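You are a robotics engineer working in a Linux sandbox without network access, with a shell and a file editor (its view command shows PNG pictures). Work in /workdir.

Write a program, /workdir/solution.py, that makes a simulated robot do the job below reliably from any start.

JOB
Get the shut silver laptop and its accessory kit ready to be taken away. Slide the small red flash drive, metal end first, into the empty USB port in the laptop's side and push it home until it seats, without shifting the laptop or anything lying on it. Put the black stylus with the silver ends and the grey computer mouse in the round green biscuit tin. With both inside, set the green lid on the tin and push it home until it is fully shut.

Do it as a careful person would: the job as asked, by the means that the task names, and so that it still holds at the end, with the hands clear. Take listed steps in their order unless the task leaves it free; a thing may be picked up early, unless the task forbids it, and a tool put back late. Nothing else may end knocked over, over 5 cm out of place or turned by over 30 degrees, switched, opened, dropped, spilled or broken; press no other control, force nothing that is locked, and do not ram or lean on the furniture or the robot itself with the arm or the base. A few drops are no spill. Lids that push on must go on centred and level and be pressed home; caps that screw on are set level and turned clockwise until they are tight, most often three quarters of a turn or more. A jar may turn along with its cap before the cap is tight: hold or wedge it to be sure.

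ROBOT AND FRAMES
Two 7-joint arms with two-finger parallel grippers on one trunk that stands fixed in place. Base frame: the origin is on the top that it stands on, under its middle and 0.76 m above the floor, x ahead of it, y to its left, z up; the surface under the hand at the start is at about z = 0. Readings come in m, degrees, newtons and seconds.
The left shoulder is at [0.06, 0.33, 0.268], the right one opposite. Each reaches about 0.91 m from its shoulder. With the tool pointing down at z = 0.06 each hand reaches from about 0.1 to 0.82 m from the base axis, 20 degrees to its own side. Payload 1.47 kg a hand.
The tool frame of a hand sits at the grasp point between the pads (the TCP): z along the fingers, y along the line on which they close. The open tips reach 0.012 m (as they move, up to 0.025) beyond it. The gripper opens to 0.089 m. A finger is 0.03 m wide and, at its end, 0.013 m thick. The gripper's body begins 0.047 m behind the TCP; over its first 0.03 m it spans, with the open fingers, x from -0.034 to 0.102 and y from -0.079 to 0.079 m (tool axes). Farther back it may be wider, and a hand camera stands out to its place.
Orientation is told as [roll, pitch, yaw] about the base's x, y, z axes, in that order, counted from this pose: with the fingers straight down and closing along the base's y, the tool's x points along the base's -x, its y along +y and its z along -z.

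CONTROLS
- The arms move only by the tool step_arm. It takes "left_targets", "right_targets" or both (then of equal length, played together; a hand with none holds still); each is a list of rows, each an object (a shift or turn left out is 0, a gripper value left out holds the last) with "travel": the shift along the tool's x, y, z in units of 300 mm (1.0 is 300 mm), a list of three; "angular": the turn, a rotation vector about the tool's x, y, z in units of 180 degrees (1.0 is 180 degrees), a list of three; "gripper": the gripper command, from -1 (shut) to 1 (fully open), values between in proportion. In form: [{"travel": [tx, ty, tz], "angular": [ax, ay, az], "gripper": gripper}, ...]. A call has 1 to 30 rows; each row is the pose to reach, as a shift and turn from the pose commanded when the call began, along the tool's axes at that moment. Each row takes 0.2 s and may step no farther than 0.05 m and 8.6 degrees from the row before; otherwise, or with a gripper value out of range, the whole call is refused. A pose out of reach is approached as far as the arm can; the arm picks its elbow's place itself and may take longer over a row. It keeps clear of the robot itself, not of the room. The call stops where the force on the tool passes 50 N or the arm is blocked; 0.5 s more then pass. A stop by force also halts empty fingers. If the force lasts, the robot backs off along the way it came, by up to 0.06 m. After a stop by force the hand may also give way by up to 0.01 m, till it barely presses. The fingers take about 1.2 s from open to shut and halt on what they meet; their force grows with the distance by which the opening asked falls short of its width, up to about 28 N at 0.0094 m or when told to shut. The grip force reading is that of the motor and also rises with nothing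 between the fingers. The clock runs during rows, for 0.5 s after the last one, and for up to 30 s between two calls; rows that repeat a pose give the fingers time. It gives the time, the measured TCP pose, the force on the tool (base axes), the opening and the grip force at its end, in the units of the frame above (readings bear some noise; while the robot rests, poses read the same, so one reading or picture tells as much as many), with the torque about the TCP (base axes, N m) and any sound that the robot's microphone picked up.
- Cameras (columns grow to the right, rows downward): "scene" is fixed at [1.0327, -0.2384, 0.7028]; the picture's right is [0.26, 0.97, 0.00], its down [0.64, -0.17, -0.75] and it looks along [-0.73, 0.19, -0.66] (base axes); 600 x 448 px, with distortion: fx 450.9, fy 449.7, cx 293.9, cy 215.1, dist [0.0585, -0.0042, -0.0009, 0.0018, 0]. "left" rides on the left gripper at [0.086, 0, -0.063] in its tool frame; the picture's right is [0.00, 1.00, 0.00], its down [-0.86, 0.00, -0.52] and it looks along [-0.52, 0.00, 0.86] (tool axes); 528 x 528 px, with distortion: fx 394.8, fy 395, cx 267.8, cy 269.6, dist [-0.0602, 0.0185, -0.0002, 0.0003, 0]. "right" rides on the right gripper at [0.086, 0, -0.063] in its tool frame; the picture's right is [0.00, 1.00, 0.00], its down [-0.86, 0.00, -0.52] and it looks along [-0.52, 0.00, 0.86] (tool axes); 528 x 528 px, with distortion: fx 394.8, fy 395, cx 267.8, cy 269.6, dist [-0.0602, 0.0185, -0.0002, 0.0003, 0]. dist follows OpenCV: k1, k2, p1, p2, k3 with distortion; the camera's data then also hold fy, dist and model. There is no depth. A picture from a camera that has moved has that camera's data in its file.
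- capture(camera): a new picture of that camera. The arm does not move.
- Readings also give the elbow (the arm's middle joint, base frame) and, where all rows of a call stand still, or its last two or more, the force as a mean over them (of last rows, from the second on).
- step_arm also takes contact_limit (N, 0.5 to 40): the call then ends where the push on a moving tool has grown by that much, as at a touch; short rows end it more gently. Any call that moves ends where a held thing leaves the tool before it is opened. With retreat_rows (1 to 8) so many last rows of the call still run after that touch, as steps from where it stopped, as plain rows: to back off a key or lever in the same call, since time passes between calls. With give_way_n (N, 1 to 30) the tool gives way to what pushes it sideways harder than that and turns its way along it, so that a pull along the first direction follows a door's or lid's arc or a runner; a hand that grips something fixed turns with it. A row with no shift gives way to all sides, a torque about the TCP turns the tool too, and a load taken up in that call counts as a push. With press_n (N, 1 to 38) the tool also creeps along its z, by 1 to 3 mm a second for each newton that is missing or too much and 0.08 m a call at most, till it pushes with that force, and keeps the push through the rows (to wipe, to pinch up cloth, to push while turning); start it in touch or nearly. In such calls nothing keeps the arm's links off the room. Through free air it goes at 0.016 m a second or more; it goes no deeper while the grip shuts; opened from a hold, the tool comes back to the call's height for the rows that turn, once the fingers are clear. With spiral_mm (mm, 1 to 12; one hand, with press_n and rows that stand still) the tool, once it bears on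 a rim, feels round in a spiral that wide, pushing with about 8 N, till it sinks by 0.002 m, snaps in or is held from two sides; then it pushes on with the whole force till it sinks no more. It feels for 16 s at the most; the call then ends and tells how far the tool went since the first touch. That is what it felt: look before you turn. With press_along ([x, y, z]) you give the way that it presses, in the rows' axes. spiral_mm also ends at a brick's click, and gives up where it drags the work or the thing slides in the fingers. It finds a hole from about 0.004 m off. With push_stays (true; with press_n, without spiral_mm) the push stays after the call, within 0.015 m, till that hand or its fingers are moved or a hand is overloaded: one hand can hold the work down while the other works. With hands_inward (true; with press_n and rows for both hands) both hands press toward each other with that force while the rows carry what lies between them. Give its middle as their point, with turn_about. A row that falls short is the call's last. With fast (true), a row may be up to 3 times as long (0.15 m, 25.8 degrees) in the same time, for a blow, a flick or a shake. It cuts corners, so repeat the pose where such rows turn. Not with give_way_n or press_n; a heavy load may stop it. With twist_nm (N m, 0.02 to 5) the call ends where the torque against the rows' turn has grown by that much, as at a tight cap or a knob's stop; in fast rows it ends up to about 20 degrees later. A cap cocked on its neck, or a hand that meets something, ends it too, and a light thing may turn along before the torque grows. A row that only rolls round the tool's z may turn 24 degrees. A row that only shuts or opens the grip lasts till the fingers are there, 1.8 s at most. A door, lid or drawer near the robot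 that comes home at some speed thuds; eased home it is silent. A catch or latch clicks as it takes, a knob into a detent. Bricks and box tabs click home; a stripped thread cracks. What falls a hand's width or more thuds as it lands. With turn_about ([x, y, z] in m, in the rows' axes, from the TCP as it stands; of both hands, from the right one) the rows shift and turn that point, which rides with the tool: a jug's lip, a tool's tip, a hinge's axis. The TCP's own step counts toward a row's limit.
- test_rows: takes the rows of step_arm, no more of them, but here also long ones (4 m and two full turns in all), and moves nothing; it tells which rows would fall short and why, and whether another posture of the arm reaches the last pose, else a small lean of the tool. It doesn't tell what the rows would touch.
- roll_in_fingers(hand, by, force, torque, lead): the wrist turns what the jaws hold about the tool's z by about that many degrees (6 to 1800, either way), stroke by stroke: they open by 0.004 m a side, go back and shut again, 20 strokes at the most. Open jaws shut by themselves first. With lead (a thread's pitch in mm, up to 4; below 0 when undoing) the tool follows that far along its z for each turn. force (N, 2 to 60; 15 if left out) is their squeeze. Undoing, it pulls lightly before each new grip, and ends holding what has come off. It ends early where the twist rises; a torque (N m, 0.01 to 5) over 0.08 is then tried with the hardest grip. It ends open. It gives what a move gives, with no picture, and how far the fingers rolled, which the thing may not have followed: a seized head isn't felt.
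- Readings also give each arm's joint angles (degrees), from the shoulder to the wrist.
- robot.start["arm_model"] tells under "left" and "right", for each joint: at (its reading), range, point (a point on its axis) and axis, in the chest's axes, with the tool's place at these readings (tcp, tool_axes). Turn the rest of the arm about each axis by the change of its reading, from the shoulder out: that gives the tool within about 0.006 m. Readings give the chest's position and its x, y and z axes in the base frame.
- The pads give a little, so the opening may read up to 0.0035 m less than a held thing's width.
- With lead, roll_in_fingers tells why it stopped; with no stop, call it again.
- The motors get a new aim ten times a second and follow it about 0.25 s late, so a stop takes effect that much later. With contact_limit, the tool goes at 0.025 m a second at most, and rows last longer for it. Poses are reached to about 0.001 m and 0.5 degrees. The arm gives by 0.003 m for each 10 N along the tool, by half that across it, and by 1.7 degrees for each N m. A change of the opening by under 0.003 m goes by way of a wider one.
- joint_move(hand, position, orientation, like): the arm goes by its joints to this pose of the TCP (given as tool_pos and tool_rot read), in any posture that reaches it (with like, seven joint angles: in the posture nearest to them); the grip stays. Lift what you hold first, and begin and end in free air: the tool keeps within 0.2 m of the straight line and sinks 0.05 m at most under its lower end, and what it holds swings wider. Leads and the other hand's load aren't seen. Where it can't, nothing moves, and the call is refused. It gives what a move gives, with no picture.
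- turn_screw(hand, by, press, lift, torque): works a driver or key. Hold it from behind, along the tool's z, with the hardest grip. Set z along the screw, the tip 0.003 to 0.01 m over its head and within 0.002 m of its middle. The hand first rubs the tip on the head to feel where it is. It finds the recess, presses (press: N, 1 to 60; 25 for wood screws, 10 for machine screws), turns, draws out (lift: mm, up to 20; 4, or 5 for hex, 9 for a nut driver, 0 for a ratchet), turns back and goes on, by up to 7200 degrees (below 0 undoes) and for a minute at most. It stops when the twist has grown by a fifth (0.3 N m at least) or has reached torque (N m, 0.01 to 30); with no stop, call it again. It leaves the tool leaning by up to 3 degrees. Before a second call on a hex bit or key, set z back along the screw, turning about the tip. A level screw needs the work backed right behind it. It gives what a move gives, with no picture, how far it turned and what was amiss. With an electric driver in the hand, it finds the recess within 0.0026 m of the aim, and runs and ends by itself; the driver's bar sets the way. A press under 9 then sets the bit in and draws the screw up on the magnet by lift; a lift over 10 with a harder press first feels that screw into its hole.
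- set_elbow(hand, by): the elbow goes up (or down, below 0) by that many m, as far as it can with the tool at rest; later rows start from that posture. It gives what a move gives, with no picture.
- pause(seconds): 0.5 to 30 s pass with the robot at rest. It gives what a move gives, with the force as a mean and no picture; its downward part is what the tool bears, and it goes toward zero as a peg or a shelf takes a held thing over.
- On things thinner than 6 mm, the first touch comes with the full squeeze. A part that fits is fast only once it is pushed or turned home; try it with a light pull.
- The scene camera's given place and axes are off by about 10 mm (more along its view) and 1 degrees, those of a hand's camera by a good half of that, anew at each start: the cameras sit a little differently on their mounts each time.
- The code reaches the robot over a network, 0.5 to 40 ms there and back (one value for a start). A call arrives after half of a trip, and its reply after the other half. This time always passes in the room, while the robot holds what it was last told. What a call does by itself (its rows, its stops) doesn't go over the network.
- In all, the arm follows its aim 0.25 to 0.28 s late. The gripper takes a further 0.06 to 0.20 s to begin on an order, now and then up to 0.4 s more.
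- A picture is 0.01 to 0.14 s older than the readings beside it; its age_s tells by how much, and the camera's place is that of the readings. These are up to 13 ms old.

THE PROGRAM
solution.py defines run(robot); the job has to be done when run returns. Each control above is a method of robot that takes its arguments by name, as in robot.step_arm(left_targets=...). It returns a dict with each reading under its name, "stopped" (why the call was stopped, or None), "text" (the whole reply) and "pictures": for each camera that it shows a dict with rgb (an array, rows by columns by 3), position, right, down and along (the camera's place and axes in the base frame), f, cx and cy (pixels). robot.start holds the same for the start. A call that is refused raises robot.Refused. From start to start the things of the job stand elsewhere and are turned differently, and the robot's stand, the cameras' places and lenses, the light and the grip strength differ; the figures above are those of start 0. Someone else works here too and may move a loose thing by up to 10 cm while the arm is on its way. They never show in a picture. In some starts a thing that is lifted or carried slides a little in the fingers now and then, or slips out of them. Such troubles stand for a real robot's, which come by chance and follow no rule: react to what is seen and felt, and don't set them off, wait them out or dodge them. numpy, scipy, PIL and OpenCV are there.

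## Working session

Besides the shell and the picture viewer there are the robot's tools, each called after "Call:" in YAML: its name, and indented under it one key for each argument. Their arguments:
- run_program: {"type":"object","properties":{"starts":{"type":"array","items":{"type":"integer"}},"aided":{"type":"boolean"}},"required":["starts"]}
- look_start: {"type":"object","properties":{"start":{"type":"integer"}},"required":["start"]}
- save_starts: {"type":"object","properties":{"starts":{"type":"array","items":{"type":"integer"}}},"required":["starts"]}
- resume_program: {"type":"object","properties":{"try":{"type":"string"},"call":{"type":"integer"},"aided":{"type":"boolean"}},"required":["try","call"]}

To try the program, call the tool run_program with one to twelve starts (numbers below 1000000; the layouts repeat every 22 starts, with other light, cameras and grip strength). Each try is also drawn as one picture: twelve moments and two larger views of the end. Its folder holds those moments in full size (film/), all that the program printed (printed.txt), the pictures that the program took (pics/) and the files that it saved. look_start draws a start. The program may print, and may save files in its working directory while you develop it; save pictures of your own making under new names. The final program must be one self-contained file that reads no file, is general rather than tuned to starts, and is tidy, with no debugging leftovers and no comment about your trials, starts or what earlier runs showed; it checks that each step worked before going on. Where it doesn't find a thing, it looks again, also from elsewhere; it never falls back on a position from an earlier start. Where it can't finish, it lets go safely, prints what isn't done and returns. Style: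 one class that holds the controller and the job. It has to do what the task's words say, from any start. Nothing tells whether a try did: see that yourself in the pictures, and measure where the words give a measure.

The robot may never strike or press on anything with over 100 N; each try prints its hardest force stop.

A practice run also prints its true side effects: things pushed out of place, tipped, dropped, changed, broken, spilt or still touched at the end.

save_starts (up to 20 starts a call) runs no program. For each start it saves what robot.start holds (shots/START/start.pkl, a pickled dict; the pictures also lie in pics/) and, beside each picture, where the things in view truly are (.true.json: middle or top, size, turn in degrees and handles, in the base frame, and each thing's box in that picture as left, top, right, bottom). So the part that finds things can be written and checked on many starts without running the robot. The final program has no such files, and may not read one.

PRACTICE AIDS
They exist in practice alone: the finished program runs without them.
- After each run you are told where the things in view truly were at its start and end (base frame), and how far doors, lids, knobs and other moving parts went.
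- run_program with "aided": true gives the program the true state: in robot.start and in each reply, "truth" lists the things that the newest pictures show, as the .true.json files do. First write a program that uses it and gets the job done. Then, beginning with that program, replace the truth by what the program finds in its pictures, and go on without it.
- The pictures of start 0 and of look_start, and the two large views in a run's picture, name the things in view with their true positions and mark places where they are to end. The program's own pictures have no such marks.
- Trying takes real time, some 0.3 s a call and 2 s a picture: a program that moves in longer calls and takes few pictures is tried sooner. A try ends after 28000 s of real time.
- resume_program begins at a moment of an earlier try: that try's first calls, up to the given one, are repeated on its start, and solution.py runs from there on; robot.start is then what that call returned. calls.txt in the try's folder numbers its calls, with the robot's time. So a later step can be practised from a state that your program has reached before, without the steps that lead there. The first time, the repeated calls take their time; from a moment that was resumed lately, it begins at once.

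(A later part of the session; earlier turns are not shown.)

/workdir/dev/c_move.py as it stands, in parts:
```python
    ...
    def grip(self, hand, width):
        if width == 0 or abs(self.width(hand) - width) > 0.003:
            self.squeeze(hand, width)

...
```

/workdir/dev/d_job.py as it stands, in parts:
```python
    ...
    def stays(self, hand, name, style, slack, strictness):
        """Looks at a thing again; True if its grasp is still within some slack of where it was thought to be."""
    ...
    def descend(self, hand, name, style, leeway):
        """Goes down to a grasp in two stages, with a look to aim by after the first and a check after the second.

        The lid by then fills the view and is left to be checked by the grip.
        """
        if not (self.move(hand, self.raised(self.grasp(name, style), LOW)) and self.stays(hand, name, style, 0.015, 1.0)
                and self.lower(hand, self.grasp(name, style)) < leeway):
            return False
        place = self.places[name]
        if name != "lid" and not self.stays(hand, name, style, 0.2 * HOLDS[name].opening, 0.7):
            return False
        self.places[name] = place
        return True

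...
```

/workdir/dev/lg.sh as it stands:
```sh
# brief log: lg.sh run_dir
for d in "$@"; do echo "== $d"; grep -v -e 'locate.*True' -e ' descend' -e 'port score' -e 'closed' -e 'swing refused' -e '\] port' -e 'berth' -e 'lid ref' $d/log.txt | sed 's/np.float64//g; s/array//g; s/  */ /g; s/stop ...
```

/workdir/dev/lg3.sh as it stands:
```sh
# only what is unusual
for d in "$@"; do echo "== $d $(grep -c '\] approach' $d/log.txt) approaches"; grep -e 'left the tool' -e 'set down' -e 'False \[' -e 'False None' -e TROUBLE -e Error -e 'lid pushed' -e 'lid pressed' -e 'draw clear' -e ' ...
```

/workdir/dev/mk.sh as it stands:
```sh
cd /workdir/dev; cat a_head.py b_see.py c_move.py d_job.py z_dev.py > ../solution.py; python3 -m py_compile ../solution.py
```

View /workdir/dev/m.png

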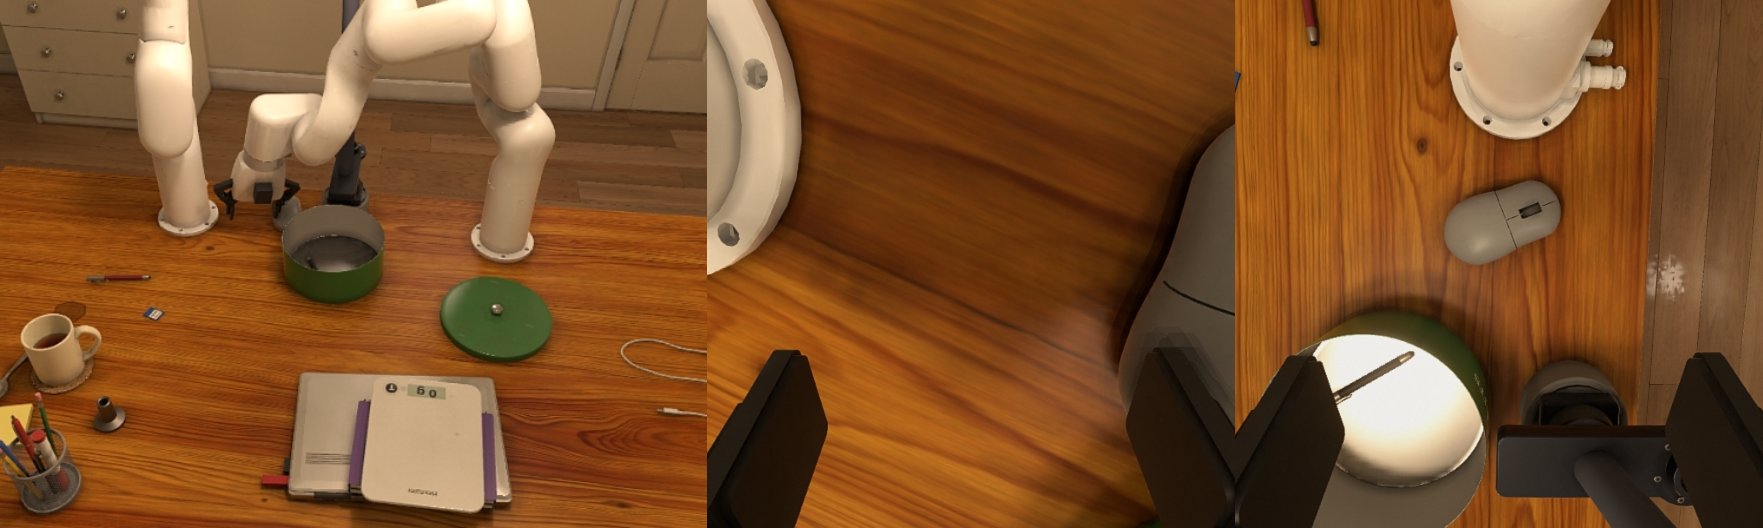

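```bash
cd /workdir/dev; python3 - <<'E'
s=open('d_job.py').read()
old='''        The lid by then fills the view and is left to be checked by the grip.
'''
new='''        The lid, and the mouse under a lowered camera, by then fill the view and are left to be checked by the grip.
'''
assert old in s; s=s.replace(old,new)
old='''        place = self.places[name]
        if name != "lid" and not self.stays('''
new='''        place, too_near = self.places[name], name == "lid" or (name == "mouse" and style[2] < 0)
        if not too_near and not self.stays('''
assert old in s; s=s.replace(old,new)
open('d_job.py','w').write(s)
E
sh mk.sh
```

```text
(no output)
```

Call:
run_program:
  starts: [1311,1312,1313,1314,1315,1316,1317,1318,1319,1320,1321,1332]

```text
start 1311: the program ran to its end; ended at 361 s after 248 calls; force stops 0; side effects: none; picture: runs/074_start1311/film.png
truly, at the start (base frame, m): stylus middle [0.169, 0.017, 0.005], turned -150.0 degrees; tin top [0.307, 0.209, 0.004], turned -178.0 degrees; computer mouse middle [0.151, -0.206, 0.019], turned 121.0 degrees; biscuit tin middle [0.307, 0.209, 0.043], turned -178.0 degrees; kitchen scale tare button middle [0.503, 0.335, 0.06], slid to -0.0 (shut 0.0, open 0.002); pencil middle [0.669, -0.144, 0.089], turned -9.0 degrees; lid middle [0.28, 0.51, 0.017], turned -90.0 degrees; mug middle [0.48, -0.21, 0.053], turned 115.0 degrees; flash drive middle [0.486, 0.08, 0.004], turned -90.0 degrees; stylus stand middle [0.575, -0.11, 0.025], turned -90.0 degrees; kitchen scale middle [0.589, 0.39, 0.053], turned -90.0 degrees; pen middle [0.683, -0.172, 0.075], turned 49.0 degrees; marker pen middle [0.697, -0.133, 0.072], turned 37.0 degrees; memory card middle [0.342, -0.115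, 0.001], turned -20.0 degrees; laptop lid middle [0.548, 0.35, 0.014], turned to -0.0 degrees (shut 0.0, open 105.0); pen middle [0.719, -0.128, 0.075], turned -132.0 degrees
truly, at the end (base frame, m): biscuit tin middle [0.306, 0.21, 0.043], turned -179.0 degrees; memory card middle [0.625, 0.198, 0.009], turned 5.0 degrees; flash drive middle [0.654, 0.182, 0.009], turned 5.0 degrees; kitchen scale tare button middle [0.503, 0.335, 0.06], slid to -0.0 (shut 0.0, open 0.002); kitchen scale middle [0.589, 0.39, 0.053], turned -90.0 degrees; notebook middle [0.59, 0.39, 0.037], turned 0.0 degrees; laptop lid middle [0.548, 0.35, 0.014], turned to -0.0 degrees (shut 0.0, open 105.0); laptop middle [0.55, 0.35, 0.007], turned -85.0 degrees; notebook middle [0.59, 0.39, 0.025], turned 0.0 degrees; lid middle [0.306, 0.21, 0.088], turned -92.0 degrees; pencil middle [0.669, -0.144, 0.089], turned -9.0 degrees; pen middle [0.719, -0.128, 0.075], turned -132.0 degrees; marker pen middle [0.697, -0.133, 0.072], turned 37.0 degrees; stylus stand middle [0.575, -0.11, 0.025], turned -90.0 degrees; pencil middle [0.732, -0.155, 0.089], turned 170.0 degrees; pen middle [0.683, -0.172, 0.075], turned 49.0 degrees
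truly, parts that move: kitchen scale tare button slides from 0 (shut) to 2 (open) mm: -0 at the start, -0 to -0 on the way, -0 at the end; laptop lid turns from 0 (shut) to 105 (open) degrees: -0 at the start, -0 to -0 on the way, -0 at the end; kitchen timer dial turns from 0 (shut) to 355 (open) degrees: 0 at the start, 0 to 0 on the way, 0 at the end
The drive is plugged in, and the tin is shut with the stylus and the mouse inside.

start 1312: the program ran to its end; ended at 341 s after 216 calls; force stops 0; side effects: none; picture: runs/074_start1312/film.png
truly, at the start (base frame, m): stylus middle [0.38, -0.257, 0.005], turned 83.0 degrees; tin top [0.23, -0.03, 0.004], turned -82.0 degrees; computer mouse middle [0.142, -0.203, 0.019], turned 71.0 degrees; biscuit tin middle [0.23, -0.03, 0.043], turned -82.0 degrees; mug middle [0.48, -0.31, 0.053], turned 115.0 degrees; kitchen scale tare button middle [0.503, 0.235, 0.06], slid to -0.0 (shut 0.0, open 0.002); memory card middle [0.342, -0.215, 0.001], turned -20.0 degrees; pencil middle [0.669, -0.244, 0.089], turned -9.0 degrees; stylus stand middle [0.575, -0.21, 0.025], turned -90.0 degrees; coaster middle [0.487, -0.326, 0.003], turned -90.0 degrees; pen middle [0.683, -0.272, 0.075], turned 49.0 degrees; flash drive middle [0.486, -0.02, 0.004], turned -90.0 degrees; stylus middle [0.262, -0.31, 0.005], turned -82.0 degrees; marker pen middle [0.697, -0.233, 0.072], turned 37.0 degrees; pen middle [0.719, -0.228, 0.075], turned -132.0 degrees; pen middle [0.709, -0.276, 0.075], turned 111.0 degrees
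truly, at the end (base frame, m): biscuit tin middle [0.231, -0.032, 0.043], turned -82.0 degrees; memory card middle [0.625, 0.098, 0.009], turned 5.0 degrees; flash drive middle [0.654, 0.082, 0.009], turned 5.0 degrees; kitchen scale tare button middle [0.503, 0.235, 0.06], slid to -0.0 (shut 0.0, open 0.002); kitchen scale middle [0.589, 0.29, 0.053], turned -90.0 degrees; notebook middle [0.59, 0.29, 0.037], turned 0.0 degrees; laptop lid middle [0.548, 0.25, 0.014], turned to -0.0 degrees (shut 0.0, open 105.0); laptop middle [0.55, 0.25, 0.007], turned -85.0 degrees; notebook middle [0.59, 0.29, 0.025], turned 0.0 degrees; pencil middle [0.669, -0.244, 0.089], turned -9.0 degrees; pen middle [0.719, -0.228, 0.075], turned -132.0 degrees; marker pen middle [0.697, -0.233, 0.072], turned 37.0 degrees; stylus stand middle [0.575, -0.21, 0.025], turned -90.0 degrees; pencil middle [0.732, -0.255, 0.089], turned 170.0 degrees; pen middle [0.683, -0.272, 0.075], turned 49.0 degrees; pen pot middle [0.7, -0.25, 0.049], turned -70.0 degrees
truly, parts that move: kitchen scale tare button slides from 0 (shut) to 2 (open) mm: -0 at the start, -0 to -0 on the way, -0 at the end; kitchen timer dial turns from 0 (shut) to 355 (open) degrees: 0 at the start, 0 to 0 on the way, 0 at the end; laptop lid turns from 0 (shut) to 105 (open) degrees: -0 at the start, -0 to -0 on the way, -0 at the end
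The drive is plugged in, and the tin is shut with the stylus and the mouse inside.

start 1313: the program ran to its end; ended at 322 s after 203 calls; force stops 0; side effects: none; picture: runs/074_start1313/film.png
truly, at the start (base frame, m): stylus middle [0.225, -0.29, 0.005], turned 105.0 degrees; tin top [0.194, 0.046, 0.004], turned 0.0 degrees; computer mouse middle [0.07, -0.166, 0.019], turned -7.0 degrees; biscuit tin middle [0.194, 0.046, 0.043], turned 0.0 degrees; pencil middle [0.619, -0.394, 0.089], turned -9.0 degrees; pen middle [0.633, -0.422, 0.075], turned 49.0 degrees; stylus stand middle [0.525, -0.36, 0.025], turned -90.0 degrees; mug middle [0.43, -0.46, 0.053], turned 115.0 degrees; marker pen middle [0.647, -0.383, 0.072], turned 37.0 degrees; kitchen scale tare button middle [0.453, 0.085, 0.06], slid to -0.0 (shut 0.0, open 0.002); pen middle [0.669, -0.378, 0.075], turned -132.0 degrees; pencil middle [0.682, -0.405, 0.089], turned 170.0 degrees; pen middle [0.659, -0.426, 0.075], turned 111.0 degrees; pen pot middle [0.65, -0.399, 0.049], turned -70.0 degrees; coaster middle [0.437, -0.476, 0.003], turned -90.0 degrees; kitchen scale middle [0.539, 0.14, 0.053], turned -90.0 degrees
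truly, at the end (base frame, m): biscuit tin middle [0.194, 0.044, 0.043], turned 0.0 degrees; memory card middle [0.575, -0.052, 0.009], turned 5.0 degrees; flash drive middle [0.603, -0.068, 0.009], turned 5.0 degrees; kitchen scale tare button middle [0.453, 0.085, 0.06], slid to -0.0 (shut 0.0, open 0.002); kitchen scale middle [0.539, 0.14, 0.053], turned -90.0 degrees; laptop lid middle [0.498, 0.1, 0.014], turned to -0.0 degrees (shut 0.0, open 105.0); notebook middle [0.54, 0.14, 0.037], turned 0.0 degrees; laptop middle [0.5, 0.1, 0.007], turned -85.0 degrees; power bank middle [0.265, 0.72, 0.012], turned -90.0 degrees; notebook middle [0.54, 0.14, 0.025], turned 0.0 degrees; pencil middle [0.619, -0.394, 0.089], turned -9.0 degrees; stylus stand middle [0.525, -0.36, 0.025], turned -90.0 degrees; pen pot middle [0.65, -0.399, 0.049], turned -70.0 degrees; charging cord middle [0.323, 0.584, 0.002]; lid middle [0.194, 0.045, 0.087], turned -90.0 degrees
truly, parts that move: kitchen scale tare button slides from 0 (shut) to 2 (open) mm: -0 at the start, -0 to -0 on the way, -0 at the end; laptop lid turns from 0 (shut) to 105 (open) degrees: -0 at the start, -0 to -0 on the way, -0 at the end; kitchen timer dial turns from 0 (shut) to 355 (open) degrees: 0 at the start, 0 to 0 on the way, 0 at the end
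The drive is plugged in, and the tin is shut with the stylus and the mouse inside.

start 1314: the program ran to its end; ended at 311 s after 185 calls; force stops 0; side effects: none; picture: runs/074_start1314/film.png
truly, at the start (base frame, m): stylus middle [0.205, -0.243, 0.005], turned -177.0 degrees; tin top [0.253, 0.037, 0.004], turned -31.0 degrees; computer mouse middle [0.299, -0.156, 0.019], turned 105.0 degrees; biscuit tin middle [0.253, 0.037, 0.043], turned -31.0 degrees; kitchen scale tare button middle [0.503, 0.135, 0.06], slid to -0.0 (shut 0.0, open 0.002); kitchen scale middle [0.589, 0.19, 0.053], turned -90.0 degrees; laptop lid middle [0.548, 0.15, 0.014], turned to -0.0 degrees (shut 0.0, open 105.0); notebook middle [0.59, 0.19, 0.037], turned 0.0 degrees; notebook middle [0.59, 0.19, 0.025], turned 0.0 degrees; laptop middle [0.55, 0.15, 0.007], turned -85.0 degrees; lid middle [0.28, 0.31, 0.017], turned -90.0 degrees; memory card middle [0.625, -0.002, 0.009], turned 5.0 degrees; memory card middle [0.342, -0.315, 0.001], turned -20.0 degrees; flash drive middle [0.486, -0.12, 0.004], turned -90.0 degrees; mug middle [0.48, -0.41, 0.053], turned 115.0 degrees; stylus middle [0.262, -0.41, 0.005], turned -82.0 degrees
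truly, at the end (base frame, m): biscuit tin middle [0.253, 0.035, 0.043], turned -31.0 degrees; memory card middle [0.625, -0.002, 0.009], turned 5.0 degrees; flash drive middle [0.654, -0.018, 0.009], turned 5.0 degrees; kitchen scale tare button middle [0.503, 0.135, 0.06], slid to -0.0 (shut 0.0, open 0.002); kitchen scale middle [0.589, 0.19, 0.053], turned -90.0 degrees; laptop lid middle [0.548, 0.15, 0.014], turned to -0.0 degrees (shut 0.0, open 105.0); notebook middle [0.59, 0.19, 0.037], turned 0.0 degrees; laptop middle [0.55, 0.15, 0.007], turned -85.0 degrees; notebook middle [0.59, 0.19, 0.025], turned 0.0 degrees; pencil middle [0.669, -0.344, 0.089], turned -9.0 degrees; pen middle [0.719, -0.328, 0.075], turned -132.0 degrees; marker pen middle [0.697, -0.333, 0.072], turned 37.0 degrees; power bank middle [0.315, 0.77, 0.012], turned -90.0 degrees; pencil middle [0.732, -0.355, 0.089], turned 170.0 degrees; stylus stand middle [0.575, -0.31, 0.025], turned -90.0 degrees; pen middle [0.683, -0.372, 0.075], turned 49.0 degrees
truly, parts that move: kitchen scale tare button slides from 0 (shut) to 2 (open) mm: -0 at the start, -0 to -0 on the way, -0 at the end; laptop lid turns from 0 (shut) to 105 (open) degrees: -0 at the start, -0 to -0 on the way, -0 at the end; kitchen timer dial turns from 0 (shut) to 355 (open) degrees: 0 at the start, 0 to 0 on the way, 0 at the end
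The drive is plugged in, and the tin is shut with the stylus and the mouse inside.

start 1315: the program ran to its end; ended at 307 s after 192 calls; force stops 0; side effects: none; picture: runs/074_start1315/film.png
truly, at the start (base frame, m): stylus middle [0.507, -0.067, 0.005], turned 43.0 degrees; tin top [0.173, 0.007, 0.004], turned 99.0 degrees; computer mouse middle [0.058, -0.186, 0.019], turned -30.0 degrees; biscuit tin middle [0.173, 0.007, 0.043], turned 99.0 degrees; kitchen scale tare button middle [0.453, 0.285, 0.06], slid to -0.0 (shut 0.0, open 0.002); flash drive middle [0.436, 0.03, 0.004], turned -90.0 degrees; kitchen scale middle [0.539, 0.34, 0.053], turned -90.0 degrees; memory card middle [0.292, -0.165, 0.001], turned -20.0 degrees; mug middle [0.43, -0.26, 0.053], turned 115.0 degrees; laptop lid middle [0.498, 0.3, 0.014], turned to -0.0 degrees (shut 0.0, open 105.0); stylus stand middle [0.525, -0.16, 0.025], turned -90.0 degrees; notebook middle [0.54, 0.34, 0.037], turned 0.0 degrees; pencil middle [0.619, -0.194, 0.089], turned -9.0 degrees; laptop middle [0.5, 0.3, 0.007], turned -85.0 degrees; notebook middle [0.54, 0.34, 0.025], turned 0.0 degrees; pen middle [0.633, -0.222, 0.075], turned 49.0 degrees
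truly, at the end (base frame, m): biscuit tin middle [0.174, 0.006, 0.043], turned 99.0 degrees; memory card middle [0.575, 0.148, 0.009], turned 5.0 degrees; flash drive middle [0.603, 0.132, 0.009], turned 5.0 degrees; kitchen scale tare button middle [0.453, 0.285, 0.06], slid to -0.0 (shut 0.0, open 0.002); kitchen scale middle [0.539, 0.34, 0.053], turned -90.0 degrees; notebook middle [0.54, 0.34, 0.037], turned 0.0 degrees; laptop lid middle [0.498, 0.3, 0.014], turned to -0.0 degrees (shut 0.0, open 105.0); laptop middle [0.5, 0.3, 0.007], turned -85.0 degrees; notebook middle [0.54, 0.34, 0.025], turned 0.0 degrees; stylus stand middle [0.525, -0.16, 0.025], turned -90.0 degrees; pen pot middle [0.65, -0.199, 0.049], turned -70.0 degrees
truly, parts that move: kitchen scale tare button slides from 0 (shut) to 2 (open) mm: -0 at the start, -0 to -0 on the way, -0 at the end; laptop lid turns from 0 (shut) to 105 (open) degrees: -0 at the start, -0 to -0 on the way, -0 at the end; kitchen timer dial turns from 0 (shut) to 355 (open) degrees: 0 at the start, 0 to 0 on the way, 0 at the end
The drive is plugged in, and the tin is shut with the stylus and the mouse inside.

start 1316: the program ran to its end; ended at 327 s after 215 calls; force stops 0; side effects: none; picture: runs/074_start1316/film.png
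truly, at the start (base frame, m): stylus middle [0.542, -0.245, 0.005], turned 3.0 degrees; tin top [0.226, 0.079, 0.004], turned -8.0 degrees; computer mouse middle [0.107, -0.143, 0.019], turned 125.0 degrees; biscuit tin middle [0.226, 0.079, 0.043], turned -8.0 degrees; kitchen scale tare button middle [0.503, 0.135, 0.06], slid to -0.0 (shut 0.0, open 0.002); kitchen scale middle [0.589, 0.19, 0.053], turned -90.0 degrees; notebook middle [0.59, 0.19, 0.037], turned 0.0 degrees; laptop lid middle [0.548, 0.15, 0.014], turned to -0.0 degrees (shut 0.0, open 105.0); notebook middle [0.59, 0.19, 0.025], turned 0.0 degrees; laptop middle [0.55, 0.15, 0.007], turned -85.0 degrees; lid middle [0.28, 0.31, 0.017], turned -90.0 degrees; flash drive middle [0.486, -0.12, 0.004], turned -90.0 degrees; memory card middle [0.342, -0.315, 0.001], turned -20.0 degrees; memory card middle [0.625, -0.002, 0.009], turned 5.0 degrees; mug middle [0.48, -0.41, 0.053], turned 115.0 degrees; stylus stand middle [0.575, -0.31, 0.025], turned -90.0 degrees
truly, at the end (base frame, m): biscuit tin middle [0.227, 0.078, 0.043], turned -8.0 degrees; memory card middle [0.625, -0.002, 0.009], turned 5.0 degrees; flash drive middle [0.654, -0.018, 0.009], turned 5.0 degrees; kitchen scale tare button middle [0.503, 0.135, 0.06], slid to -0.0 (shut 0.0, open 0.002); kitchen scale middle [0.589, 0.19, 0.053], turned -90.0 degrees; laptop lid middle [0.548, 0.15, 0.014], turned to -0.0 degrees (shut 0.0, open 105.0); notebook middle [0.59, 0.19, 0.037], turned 0.0 degrees; laptop middle [0.55, 0.15, 0.007], turned -85.0 degrees; notebook middle [0.59, 0.19, 0.025], turned 0.0 degrees; pencil middle [0.669, -0.344, 0.089], turned -9.0 degrees; pen middle [0.719, -0.328, 0.075], turned -132.0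 degrees; marker pen middle [0.697, -0.333, 0.072], turned 37.0 degrees; pencil middle [0.732, -0.355, 0.089], turned 170.0 degrees; stylus stand middle [0.575, -0.31, 0.025], turned -90.0 degrees; pen middle [0.683, -0.372, 0.075], turned 49.0 degrees; pen middle [0.709, -0.376, 0.075], turned 111.0 degrees
truly, parts that move: kitchen scale tare button slides from 0 (shut) to 2 (open) mm: -0 at the start, -0 to -0 on the way, -0 at the end; laptop lid turns from 0 (shut) to 105 (open) degrees: -0 at the start, -0 to -0 on the way, -0 at the end; kitchen timer dial turns from 0 (shut) to 355 (open) degrees: 0 at the start, 0 to 0 on the way, 0 at the end
The drive is plugged in, and the tin is shut with the stylus and the mouse inside.

start 1317: the program ran to its end; ended at 342 s after 217 calls; force stops 0; side effects: none; picture: runs/074_start1317/film.png
truly, at the start (base frame, m): stylus middle [0.351, -0.169, 0.005], turned -164.0 degrees; tin top [0.226, 0.061, 0.004], turned 167.0 degrees; computer mouse middle [0.178, -0.172, 0.019], turned 134.0 degrees; biscuit tin middle [0.226, 0.061, 0.043], turned 167.0 degrees; kitchen scale tare button middle [0.503, 0.135, 0.06], slid to -0.0 (shut 0.0, open 0.002); kitchen scale middle [0.589, 0.19, 0.053], turned -90.0 degrees; laptop lid middle [0.548, 0.15, 0.014], turned to -0.0 degrees (shut 0.0, open 105.0); notebook middle [0.59, 0.19, 0.037], turned 0.0 degrees; laptop middle [0.55, 0.15, 0.007], turned -85.0 degrees; notebook middle [0.59, 0.19, 0.025], turned 0.0 degrees; lid middle [0.28, 0.31, 0.017], turned -90.0 degrees; flash drive middle [0.486, -0.12, 0.004], turned -90.0 degrees; memory card middle [0.342, -0.315, 0.001], turned -20.0 degrees; memory card middle [0.625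, -0.002, 0.009], turned 5.0 degrees; mug middle [0.48, -0.41, 0.053], turned 115.0 degrees; stylus stand middle [0.575, -0.31, 0.025], turned -90.0 degrees
truly, at the end (base frame, m): biscuit tin middle [0.226, 0.061, 0.043], turned 167.0 degrees; flash drive middle [0.654, -0.018, 0.009], turned 5.0 degrees; memory card middle [0.625, -0.002, 0.009], turned 5.0 degrees; kitchen scale tare button middle [0.503, 0.135, 0.06], slid to -0.0 (shut 0.0, open 0.002); kitchen scale middle [0.589, 0.19, 0.053], turned -90.0 degrees; laptop lid middle [0.548, 0.15, 0.014], turned to -0.0 degrees (shut 0.0, open 105.0); notebook middle [0.59, 0.19, 0.037], turned 0.0 degrees; laptop middle [0.55, 0.15, 0.007], turned -85.0 degrees; notebook middle [0.59, 0.19, 0.025], turned 0.0 degrees; pencil middle [0.669, -0.344, 0.089], turned -9.0 degrees; marker pen middle [0.697, -0.333, 0.072], turned 37.0 degrees; stylus stand middle [0.575, -0.31, 0.025], turned -90.0 degrees; pen middle [0.683, -0.372, 0.075], turned 49.0 degrees; pen pot middle [0.7, -0.349, 0.049], turned -70.0 degrees
truly, parts that move: kitchen scale tare button slides from 0 (shut) to 2 (open) mm: -0 at the start, -0 to -0 on the way, -0 at the end; laptop lid turns from 0 (shut) to 105 (open) degrees: -0 at the start, -0 to -0 on the way, -0 at the end; kitchen timer dial turns from 0 (shut) to 355 (open) degrees: 0 at the start, 0 to 0 on the way, 0 at the end
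The drive is plugged in, and the tin is shut with the stylus and the mouse inside.

start 1318: the program ran to its end; ended at 638 s after 398 calls; force stops 0; side effects: none; picture: runs/074_start1318/film.png
truly, at the start (base frame, m): stylus middle [0.187, -0.223, 0.005], turned -119.0 degrees; tin top [0.162, 0.024, 0.004], turned -90.0 degrees; computer mouse middle [0.459, -0.246, 0.019], turned 27.0 degrees; biscuit tin middle [0.162, 0.024, 0.043], turned -90.0 degrees; kitchen scale tare button middle [0.503, 0.135, 0.06], slid to -0.0 (shut 0.0, open 0.002); memory card middle [0.342, -0.315, 0.001], turned -20.0 degrees; flash drive middle [0.486, -0.12, 0.004], turned -90.0 degrees; mug middle [0.48, -0.41, 0.053], turned 115.0 degrees; stylus stand middle [0.575, -0.31, 0.025], turned -90.0 degrees; kitchen scale middle [0.589, 0.19, 0.053], turned -90.0 degrees; pencil middle [0.669, -0.344, 0.089], turned -9.0 degrees; laptop lid middle [0.548, 0.15, 0.014], turned to -0.0 degrees (shut 0.0, open 105.0); notebook middle [0.59, 0.19, 0.037], turned 0.0 degrees; laptop middle [0.55, 0.15, 0.007], turned -85.0 degrees; coaster middle [0.487, -0.426, 0.003], turned -90.0 degrees; notebook middle [0.59, 0.19, 0.025], turned 0.0 degrees
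truly, at the end (base frame, m): biscuit tin middle [0.163, 0.022, 0.043], turned -90.0 degrees; memory card middle [0.625, -0.002, 0.009], turned 5.0 degrees; flash drive middle [0.654, -0.018, 0.009], turned 5.0 degrees; kitchen scale tare button middle [0.503, 0.135, 0.06], slid to -0.0 (shut 0.0, open 0.002); kitchen scale middle [0.589, 0.19, 0.053], turned -90.0 degrees; folded glasses middle [0.228, 0.87, 0.021], turned -86.0 degrees; laptop lid middle [0.548, 0.15, 0.014], turned to -0.0 degrees (shut 0.0, open 105.0); notebook middle [0.59, 0.19, 0.037], turned 0.0 degrees; laptop middle [0.55, 0.15, 0.007], turned -85.0 degrees; notebook middle [0.59, 0.19, 0.025], turned 0.0 degrees; pencil middle [0.669, -0.344, 0.089], turned -9.0 degrees; marker pen middle [0.697, -0.333, 0.072], turned 37.0 degrees; power bank middle [0.315, 0.77, 0.012], turned -90.0 degrees; stylus stand middle [0.575, -0.31, 0.025], turned -90.0 degrees; pen middle [0.683, -0.372, 0.075], turned 49.0 degrees; pen pot middle [0.7, -0.35, 0.049], turned -70.0 degrees
truly, parts that move: kitchen scale tare button slides from 0 (shut) to 2 (open) mm: -0 at the start, -0 to -0 on the way, -0 at the end; laptop lid turns from 0 (shut) to 105 (open) degrees: -0 at the start, -0 to -0 on the way, -0 at the end; kitchen timer dial turns from 0 (shut) to 355 (open) degrees: 0 at the start, 0 to 0 on the way, 0 at the end
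The drive is plugged in, and the tin is shut with the stylus and the mouse inside.

start 1319: the program ran to its end; ended at 357 s after 227 calls; force stops 0; side effects: none; picture: runs/074_start1319/film.png
truly, at the start (base frame, m): stylus middle [0.396, -0.11, 0.005], turned -138.0 degrees; tin top [0.234, 0.103, 0.004], turned 91.0 degrees; computer mouse middle [0.035, -0.144, 0.019], turned 18.0 degrees; biscuit tin middle [0.234, 0.103, 0.043], turned 91.0 degrees; kitchen scale tare button middle [0.503, 0.235, 0.06], slid to -0.0 (shut 0.0, open 0.002); lid middle [0.28, 0.41, 0.017], turned -90.0 degrees; kitchen scale middle [0.589, 0.29, 0.053], turned -90.0 degrees; memory card middle [0.342, -0.215, 0.001], turned -20.0 degrees; flash drive middle [0.486, -0.02, 0.004], turned -90.0 degrees; laptop lid middle [0.548, 0.25, 0.014], turned to -0.0 degrees (shut 0.0, open 105.0); notebook middle [0.59, 0.29, 0.037], turned 0.0 degrees; mug middle [0.48, -0.31, 0.053], turned 115.0 degrees; notebook middle [0.59, 0.29, 0.025], turned 0.0 degrees; laptop middle [0.55, 0.25, 0.007], turned -85.0 degrees; stylus stand middle [0.575, -0.21, 0.025], turned -90.0 degrees; pencil middle [0.669, -0.244, 0.089], turned -9.0 degrees
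truly, at the end (base frame, m): biscuit tin middle [0.235, 0.102, 0.043], turned 91.0 degrees; memory card middle [0.625, 0.098, 0.009], turned 5.0 degrees; flash drive middle [0.654, 0.082, 0.009], turned 5.0 degrees; kitchen scale tare button middle [0.503, 0.235, 0.06], slid to -0.0 (shut 0.0, open 0.002); kitchen scale middle [0.589, 0.29, 0.053], turned -90.0 degrees; notebook middle [0.59, 0.29, 0.037], turned 0.0 degrees; laptop lid middle [0.548, 0.25, 0.014], turned to -0.0 degrees (shut 0.0, open 105.0); laptop middle [0.55, 0.25, 0.007], turned -85.0 degrees; notebook middle [0.59, 0.29, 0.025], turned 0.0 degrees; pencil middle [0.669, -0.244, 0.089], turned -9.0 degrees; pen middle [0.719, -0.228, 0.075], turned -132.0 degrees; marker pen middle [0.697, -0.233, 0.072], turned 37.0 degrees; stylus stand middle [0.575, -0.21, 0.025], turned -90.0 degrees; pencil middle [0.732, -0.255, 0.089], turned 170.0 degrees; lid middle [0.235, 0.102, 0.088], turned -92.0 degrees; pen middle [0.683, -0.272, 0.075], turned 49.0 degrees
truly, parts that move: kitchen scale tare button slides from 0 (shut) to 2 (open) mm: -0 at the start, -0 to -0 on the way, -0 at the end; laptop lid turns from 0 (shut) to 105 (open) degrees: -0 at the start, -0 to -0 on the way, -0 at the end; kitchen timer dial turns from 0 (shut) to 355 (open) degrees: 0 at the start, 0 to 0 on the way, 0 at the end
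The drive is plugged in, and the tin is shut with the stylus and the mouse inside.

start 1320: the program ran to its end; ended at 297 s after 191 calls; force stops 0; side effects: none; picture: runs/074_start1320/film.png
truly, at the start (base frame, m): stylus middle [0.601, -0.249, 0.005], turned -160.0 degrees; tin top [0.293, -0.083, 0.004], turned -11.0 degrees; computer mouse middle [0.079, -0.16, 0.019], turned 124.0 degrees; biscuit tin middle [0.293, -0.083, 0.043], turned -11.0 degrees; kitchen scale tare button middle [0.503, 0.035, 0.06], slid to -0.0 (shut 0.0, open 0.002); kitchen scale middle [0.589, 0.09, 0.053], turned -90.0 degrees; notebook middle [0.59, 0.09, 0.037], turned 0.0 degrees; laptop lid middle [0.548, 0.05, 0.014], turned to -0.0 degrees (shut 0.0, open 105.0); notebook middle [0.59, 0.09, 0.025], turned 0.0 degrees; laptop middle [0.55, 0.05, 0.007], turned -85.0 degrees; memory card middle [0.342, -0.415, 0.001], turned -20.0 degrees; flash drive middle [0.486, -0.22, 0.004], turned -90.0 degrees; memory card middle [0.625, -0.102, 0.009], turned 5.0 degrees; mug middle [0.48, -0.51, 0.053], turned 115.0 degrees; stylus stand middle [0.575, -0.41, 0.025], turned -90.0 degrees; lid middle [0.28, 0.21, 0.017], turned -90.0 degrees
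truly, at the end (base frame, m): biscuit tin middle [0.293, -0.084, 0.043], turned -11.0 degrees; memory card middle [0.625, -0.102, 0.009], turned 5.0 degrees; flash drive middle [0.654, -0.118, 0.009], turned 5.0 degrees; kitchen scale tare button middle [0.503, 0.035, 0.06], slid to -0.0 (shut 0.0, open 0.002); folded glasses middle [0.228, 0.77, 0.021], turned -86.0 degrees; kitchen scale middle [0.589, 0.09, 0.053], turned -90.0 degrees; laptop lid middle [0.548, 0.05, 0.014], turned to -0.0 degrees (shut 0.0, open 105.0); notebook middle [0.59, 0.09, 0.037], turned 0.0 degrees; laptop middle [0.55, 0.05, 0.007], turned -85.0 degrees; notebook middle [0.59, 0.09, 0.025], turned 0.0 degrees; pencil middle [0.669, -0.444, 0.089], turned -9.0 degrees; pen middle [0.719, -0.428, 0.075], turned -132.0 degrees; marker pen middle [0.697, -0.433, 0.072], turned 37.0 degrees; lid middle [0.293, -0.084, 0.088], turned -90.0 degrees; stylus stand middle [0.575, -0.41, 0.025], turned -90.0 degrees; power bank middle [0.315, 0.67, 0.012], turned -90.0 degrees
truly, parts that move: kitchen scale tare button slides from 0 (shut) to 2 (open) mm: -0 at the start, -0 to -0 on the way, -0 at the end; laptop lid turns from 0 (shut) to 105 (open) degrees: -0 at the start, -0 to -0 on the way, -0 at the end
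The drive is plugged in, and the tin is shut with the stylus and the mouse inside.

start 1321: the program ran to its end; ended at 396 s after 263 calls; force stops 0; side effects: none; picture: runs/074_start1321/film.png
truly, at the start (base frame, m): stylus middle [0.42, -0.522, 0.005], turned -180.0 degrees; tin top [0.191, -0.124, 0.004], turned -168.0 degrees; computer mouse middle [0.165, -0.528, 0.019], turned -109.0 degrees; biscuit tin middle [0.191, -0.124, 0.043], turned -168.0 degrees; mug middle [0.48, -0.61, 0.053], turned 115.0 degrees; memory card middle [0.342, -0.515, 0.001], turned -20.0 degrees; coaster middle [0.487, -0.626, 0.003], turned -90.0 degrees; charging plug middle [0.45, 0.376, 0.004], turned 180.0 degrees; stylus stand middle [0.575, -0.51, 0.025], turned -90.0 degrees; charging cord middle [0.373, 0.434, 0.002]; stylus middle [0.262, -0.61, 0.005], turned -82.0 degrees; pencil middle [0.669, -0.544, 0.089], turned -9.0 degrees; flash drive middle [0.486, -0.32, 0.004], turned -90.0 degrees; pen middle [0.683, -0.572, 0.075], turned 49.0 degrees; power bank middle [0.315, 0.57, 0.012], turned -90.0 degrees; teaspoon middle [0.5, -0.705, 0.007], turned -6.0 degrees
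truly, at the end (base frame, m): biscuit tin middle [0.191, -0.124, 0.043], turned -168.0 degrees; memory card middle [0.625, -0.202, 0.009], turned 5.0 degrees; flash drive middle [0.654, -0.218, 0.009], turned 5.0 degrees; kitchen scale tare button middle [0.503, -0.065, 0.06], slid to -0.0 (shut 0.0, open 0.002); kitchen scale middle [0.589, -0.01, 0.053], turned -90.0 degrees; laptop lid middle [0.548, -0.05, 0.014], turned to -0.0 degrees (shut 0.0, open 105.0); notebook middle [0.59, -0.01, 0.037], turned 0.0 degrees; laptop middle [0.55, -0.05, 0.007], turned -85.0 degrees; notebook middle [0.59, -0.01, 0.025], turned 0.0 degrees; stylus stand middle [0.575, -0.51, 0.025], turned -90.0 degrees; power bank middle [0.315, 0.57, 0.012], turned -90.0 degrees
truly, parts that move: kitchen scale tare button slides from 0 (shut) to 2 (open) mm: -0 at the start, -0 to -0 on the way, -0 at the end; laptop lid turns from 0 (shut) to 105 (open) degrees: -0 at the start, -0 to -0 on the way, -0 at the end
The drive is plugged in, and the tin is shut with the stylus and the mouse inside.

start 1332: the program ran to its end; ended at 687 s after 446 calls; force stops 0; side effects: spare stylus was pushed out of place; picture: runs/074_start1332/film.png
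truly, at the start (base frame, m): stylus middle [0.319, -0.363, 0.005], turned -86.0 degrees; tin top [0.209, -0.152, 0.004], turned -172.0 degrees; computer mouse middle [0.106, -0.518, 0.019], turned -165.0 degrees; biscuit tin middle [0.209, -0.152, 0.043], turned -172.0 degrees; kitchen scale tare button middle [0.503, -0.065, 0.06], slid to -0.0 (shut 0.0, open 0.002); kitchen scale middle [0.589, -0.01, 0.053], turned -90.0 degrees; notebook middle [0.59, -0.01, 0.037], turned 0.0 degrees; laptop lid middle [0.548, -0.05, 0.014], turned to -0.0 degrees (shut 0.0, open 105.0); notebook middle [0.59, -0.01, 0.025], turned 0.0 degrees; laptop middle [0.55, -0.05, 0.007], turned -85.0 degrees; memory card middle [0.342, -0.515, 0.001], turned -20.0 degrees; flash drive middle [0.486, -0.32, 0.004], turned -90.0 degrees; mug middle [0.48, -0.61, 0.053], turned 115.0 degrees; lid middle [0.28, 0.11, 0.017], turned -90.0 degrees; stylus stand middle [0.575, -0.51, 0.025], turned -90.0 degrees; stylus middle [0.262, -0.61, 0.005], turned -82.0 degrees
truly, at the end (base frame, m): biscuit tin middle [0.209, -0.151, 0.043], turned -172.0 degrees; memory card middle [0.625, -0.201, 0.009], turned 5.0 degrees; flash drive middle [0.653, -0.218, 0.009], turned 5.0 degrees; kitchen scale tare button middle [0.503, -0.065, 0.06], slid to -0.0 (shut 0.0, open 0.002); kitchen scale middle [0.589, -0.01, 0.053], turned -90.0 degrees; laptop lid middle [0.548, -0.05, 0.014], turned to -0.0 degrees (shut 0.0, open 105.0); notebook middle [0.589, -0.01, 0.037], turned 0.0 degrees; laptop middle [0.55, -0.05, 0.007], turned -85.0 degrees; folded glasses middle [0.228, 0.67, 0.021], turned -86.0 degrees; notebook middle [0.59, -0.01, 0.025], turned 0.0 degrees; glasses case middle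 [0.28, 0.85, 0.02], turned -80.0 degrees; stylus stand middle [0.575, -0.51, 0.025], turned -90.0 degrees; pen pot middle [0.7, -0.549, 0.049], turned -70.0 degrees; power bank middle [0.315, 0.57, 0.012], turned -90.0 degrees
truly, parts that move: kitchen scale tare button slides from 0 (shut) to 2 (open) mm: -0 at the start, -0 to -0 on the way, -0 at the end; laptop lid turns from 0 (shut) to 105 (open) degrees: -0 at the start, -0 to -0 on the way, -0 at the end
The drive is plugged in, and the tin is shut with the stylus and the mouse inside.
```

```bash
cd /workdir; sh dev/lg3.sh runs/074_start13{11,12,13,14,15,16,17,18,19,20,21} | grep -v -e 'lid pushed.*True' -e 'lid pressed 0.000'; sh dev/lg.sh runs/074_start1332 | cut -c1-150; grep 'locate mouse' runs/074_start1332/log.txt | cut -c1-100;  ls runs/074_start1332/pics | grep png | tr '\n' ' '
```

```text
== runs/074_start1311 5 approaches
[214] stop left [ 0.1923 -0.1723 0.1638 32. 33.4 -0.1 ] the held thing left the tool None
[214] set down mouse False 0.0
[228] in tin mouse 0.53 [ 0.028 0.04 148. ]
== runs/074_start1312 5 approaches
[218] stop right [ 0.1672 -0.2001 0.1637 -21.4 33.7 -0.2 ] the held thing left the tool None
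[218] set down mouse False 0.0001
[230] in tin mouse 0.52 [-0.015 0.048 16. ]
== runs/074_start1313 4 approaches
[243] locate tin False [ 0.1942 0.0454 -0.0001]
[288] draw clear [ 0.009 -0.0037]
[306] lid pressed -5.8949e-05
== runs/074_start1314 4 approaches
[293] lid pressed -0.0002
== runs/074_start1315 4 approaches
[213] draw clear [-0. 0.0043]
== runs/074_start1316 5 approaches
[123] set down drive True 0.0153
== runs/074_start1317 5 approaches
[130] set down drive True 0.0148
== runs/074_start1318 9 approaches
[127] set down drive True 0.0149
[260] stop right [ 0.4411 -0.2002 0.1658 130.5 11.9 0. ] the held thing left the tool; the commanded pose is n
[260] set down mouse False 0.0
[272] in tin mouse 0.58 [ 0.029 0.032 140. ]
[309] stop right [ 0.4753 -0.298 0.1655 -73.4 11.6 -0.5 ] the held thing left the tool None
[309] set down mouse False 0.0001
[321] in tin mouse 0.58 [ 0.03 0.032 140. ]
[357] stop right [ 0.3897 -0.1071 0.165 169.2 12.3 -0.1 ] the held thing left the tool; the commanded pose is 
[357] set down mouse False 0.0001
[368] in tin mouse 0.56 [ 0.029 0.033 140. ]
== runs/074_start1319 5 approaches
[210] stop left [ 0.0668 -0.1399 0.1644 103. 12. -0.1 ] the held thing left the tool None
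[210] set down mouse False 0.0
[223] in tin mouse 0.6 [ -0.001 0.046 172. ]
[268] locate tin False [ 0.235 0.1034 -0. ]
== runs/074_start1320 4 approaches
== runs/074_start1321 5 approaches
[213] locate mouse False [ 0.1626 -0.5281 157.9391]
== runs/074_start1332
[84] approach drive right (-0.013, 0, 0, 0) ((0.0), (0.0), (0.115), 0) [ 19. -14. -16. 124. -4. 70. -176.]
[116] at port: slide -0.6602 -0.7302 aside 0.8735 [-0.0006 0.0015 0.0002 -0.0482 -0.2 -0.1 ]
[118] line up [-0.6078 -0.5737 -0.2 ] True
[129] pressed [ 0.6562 -0.237 0.0329 96.6 0.3 -1. ] snap it sank and bears again, or is held from two side [[-0.25, -5.88, -0.13], [0.0004, 0.0123, 0.
[129] depth 0.0105 [ 0.6516 -0.2042 94.9482]
[148] approach stylus right (0, 0, 12, 0) ((0.0), (0.0), (0.041), 0) [ 23. -47. -13. 147. -22. 82. 104.]
[174] lowered -0.0013 0.009
[186] in tin stylus 1.0 [ -0.005 -0.038 152. ]
[198] wheel 0.4759
[205] widths [19.7787 11.2588]
[210] approach mouse right (0.016, 0, -12, 0) ((0.6), (0.0), (0.204), 0) [-75. -51. -1. 148. -1. 95. 0.]
[298] widths [19.7445 11.3911]
[303] approach mouse right (0.016, 0, 0, 0) ((0.6), (0.0), (0.245), 0) [-81. -48. 5. 148. 4. 80. -2.]
[319] stop right [ 0.2388 -0.493 0.1657 116.7 0.1 -0.1 ] the held thing left the tool; the commanded pose is now th None
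[319] set down mouse False 0.0
[329] in tin mouse 0.46 [ 0.026 0.041 144. ]
[341] wheel 1.0163
[392] clearings [[0.5, 0.41, -0.36, 120.0], [0.51, 0.41, -0.39, 120.0]] right
[396] widths [11.8623 19.1448]
[404] approach mouse right (0.016, 180, 12, 0) ((0.0), (0.0), (0.257), 0) [-33. -36. -17. 142. -22. 71. 82.]
[451] gripped 0.0632
[459] stop right [ 0.3986 -0.3409 0.0731 119.8 -50.1 0.1 ] TOUCH
[460] stop right [ 0.3985 -0.341 0.0731 119.8 -50.1 0. ] TOUCH
[460] stood 0.0731
[463] tumbling [ 0.4193 -0.3765 0.0635 120.2 -34.9 0. ] 0.0628 8.1 [-0.6, 0.4, -0.8]
[466] tumbling [ 0.4474 -0.423 0.0259 120.1 0.2 0. ] 0.0616 5.8 [-0.2, 0.8, -0.4]
[475] wheel 0.2492
[480] widths [11.1692 18.58 ]
[486] approach mouse right (0.016, 180, 12, 0) ((0.0), (0.0), (0.158), 0) [ 10. -23. -16. 134. -18. 62. 61.]
[512] stop right [ 0.2234 -0.1465 0.0344 152.8 11.9 -0.1 ] TOUCH
[512] lowered 0.0025 0.0624
[525] in tin mouse 1.0 [ 0.001 0.008 152. ]
[541] approach lid right (0, 240, 0, 0) ((0.0), (0.0), (0.105), 0) [ 49. 3. 15. 107. -1. 70. 4.]
[553] stop right [ 0.2646 0.0568 0.1742 -120.1 0.2 0.1 ] the held thing left the tool; the commanded pose is now the None
[553] set down lid False 0.0
[613] fallen lid -0.9479 [0.2827 0.107 0.0019 0.0035 0.0506] 47
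[637] approach lid right (0, 240, 0, 0) ((0.0), (0.0), (0.104), 0) [ 51. 3. 13. 107. -1. 70. 4.]
[656] stop right [ 0.2093 -0.151 0.1227 -120.2 0. 0. ] TOUCH
[656] lid lowered [-0.0002 0.0002 0.0073 0. 0.2 0.2 ] False
[658] pressed [ 0.2092 -0.15 0.1181 -120.1 0.1 -0.3 ] snap [[-2.76, -3.88, 11.21]]
[658] lid pushed [-0.0003 0.0012 0.0027 0.1 0.3 -0.1 ] True
[661] stop right [ 0.2084 -0.151 0.1127 -120. 0. -0.1 ] TOUCH
[661] lid felt 0.0008
[663] pressed [ 0.2086 -0.1508 0.1122 -120. -0.1 0. ] None [[-4.5, -6.63, 15.21]]
[663] lid pressed 0.0003
[677] review shut lid [-0.4386 0.5632 0.0001]
[687] review plugged drive [-0.2989 -0.5064 -0.5357]
[49]   locate mouse True [  0.1029  -0.5176 108.633 ] 0.74/1.00
[198]   locate mouse True [  0.1039  -0.517  103.0422] 0.93/0.89 0.93/0.89
[205]   locate mouse True [  0.1042  -0.5172 103.8338] 0.94/0.89 0.94/0.89
[213]   locate mouse True [  0.1044  -0.5161 105.8729] 0.92/0.84 0.92/0.84
[298]   locate mouse True [  0.1291  -0.5806 103.2999] 0.93/0.90
[306]   locate mouse True [  0.1296  -0.5805 105.5182] 0.93/0.84 0.93/0.84
[314]   locate mouse True [  0.1274  -0.5766 109.233 ] 0.71/0.70 0.71/0.70
[341]   locate mouse True [ 0.2278 -0.6053 54.7262] 0.96/0.84
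[396]   locate mouse True [ 0.2271 -0.6028 58.31  ] 0.95/0.89 0.95/0.91
[407]   locate mouse True [  0.228   -0.5989 241.1341] 0.94/0.84 0.94/0.84
[414]   locate mouse True [  0.2276  -0.6004 239.787 ] 0.72/0.97 0.72/0.99
[475]   locate mouse True [  0.4361  -0.4018 120.9001] 0.92/0.93 0.37/0.46
[480]   locate mouse True [  0.4363  -0.4018 121.9803] 0.94/0.88 0.94/0.88
[489]   locate mouse True [  0.4364  -0.4028 302.693 ] 0.92/0.93 0.92/0.93
[497]   locate mouse True [  0.4343  -0.4009 304.1718] 0.72/0.78 0.72/0.77
000_left.png 000_right.png 000_scene.png 005_right.png 008_right.png 012_right.png 015_right.png 019_right.png 022_right.png 026_right.png 031_left.png 034_left.png 038_left.png 041_left.png 045_left.png 048_left.png 052_left.png 061_right.png 067_right.png 075_right.png 080_right.png 084_right.png 093_right.png 103_right.png 111_right.png 116_right.png 123_right.png 135_left.png 143_right.png 146_right.png 154_right.png 164_left.png 168_left.png 171_left.png 174_left.png 177_left.png 181_left.png 184_left.png 189_right.png 193_right.png 196_right.png 199_right.png 202_right.png 205_right.png 209_right.png 215_left.png 221_right.png 228_right.png 233_right.png 245_left.png 251_right.png 256_left.png 259_left.png 262_left.png 265_left.png 268_left.png 271_left.png 275_left.png 279_right.png 282_right.png 285_right.png 288_right.png 292_right.png 295_right.png 298_right.png 301_right.png 309_right.png 313_right.png 345_right.png 349_right.png 356_right.png 360_right.png 366_right.png 378_left.png 385_right.png 392_right.png 403_left.png 407_left.png 410_left.png 413_left.png 416_left.png 419_left.png 422_left.png 427_right.png 431_right.png 434_right.png 437_right.png 440_right.png 443_right.png 446_right.png 452_left.png 458_right.png 465_right.png 487_left.png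 493_right.png 
```

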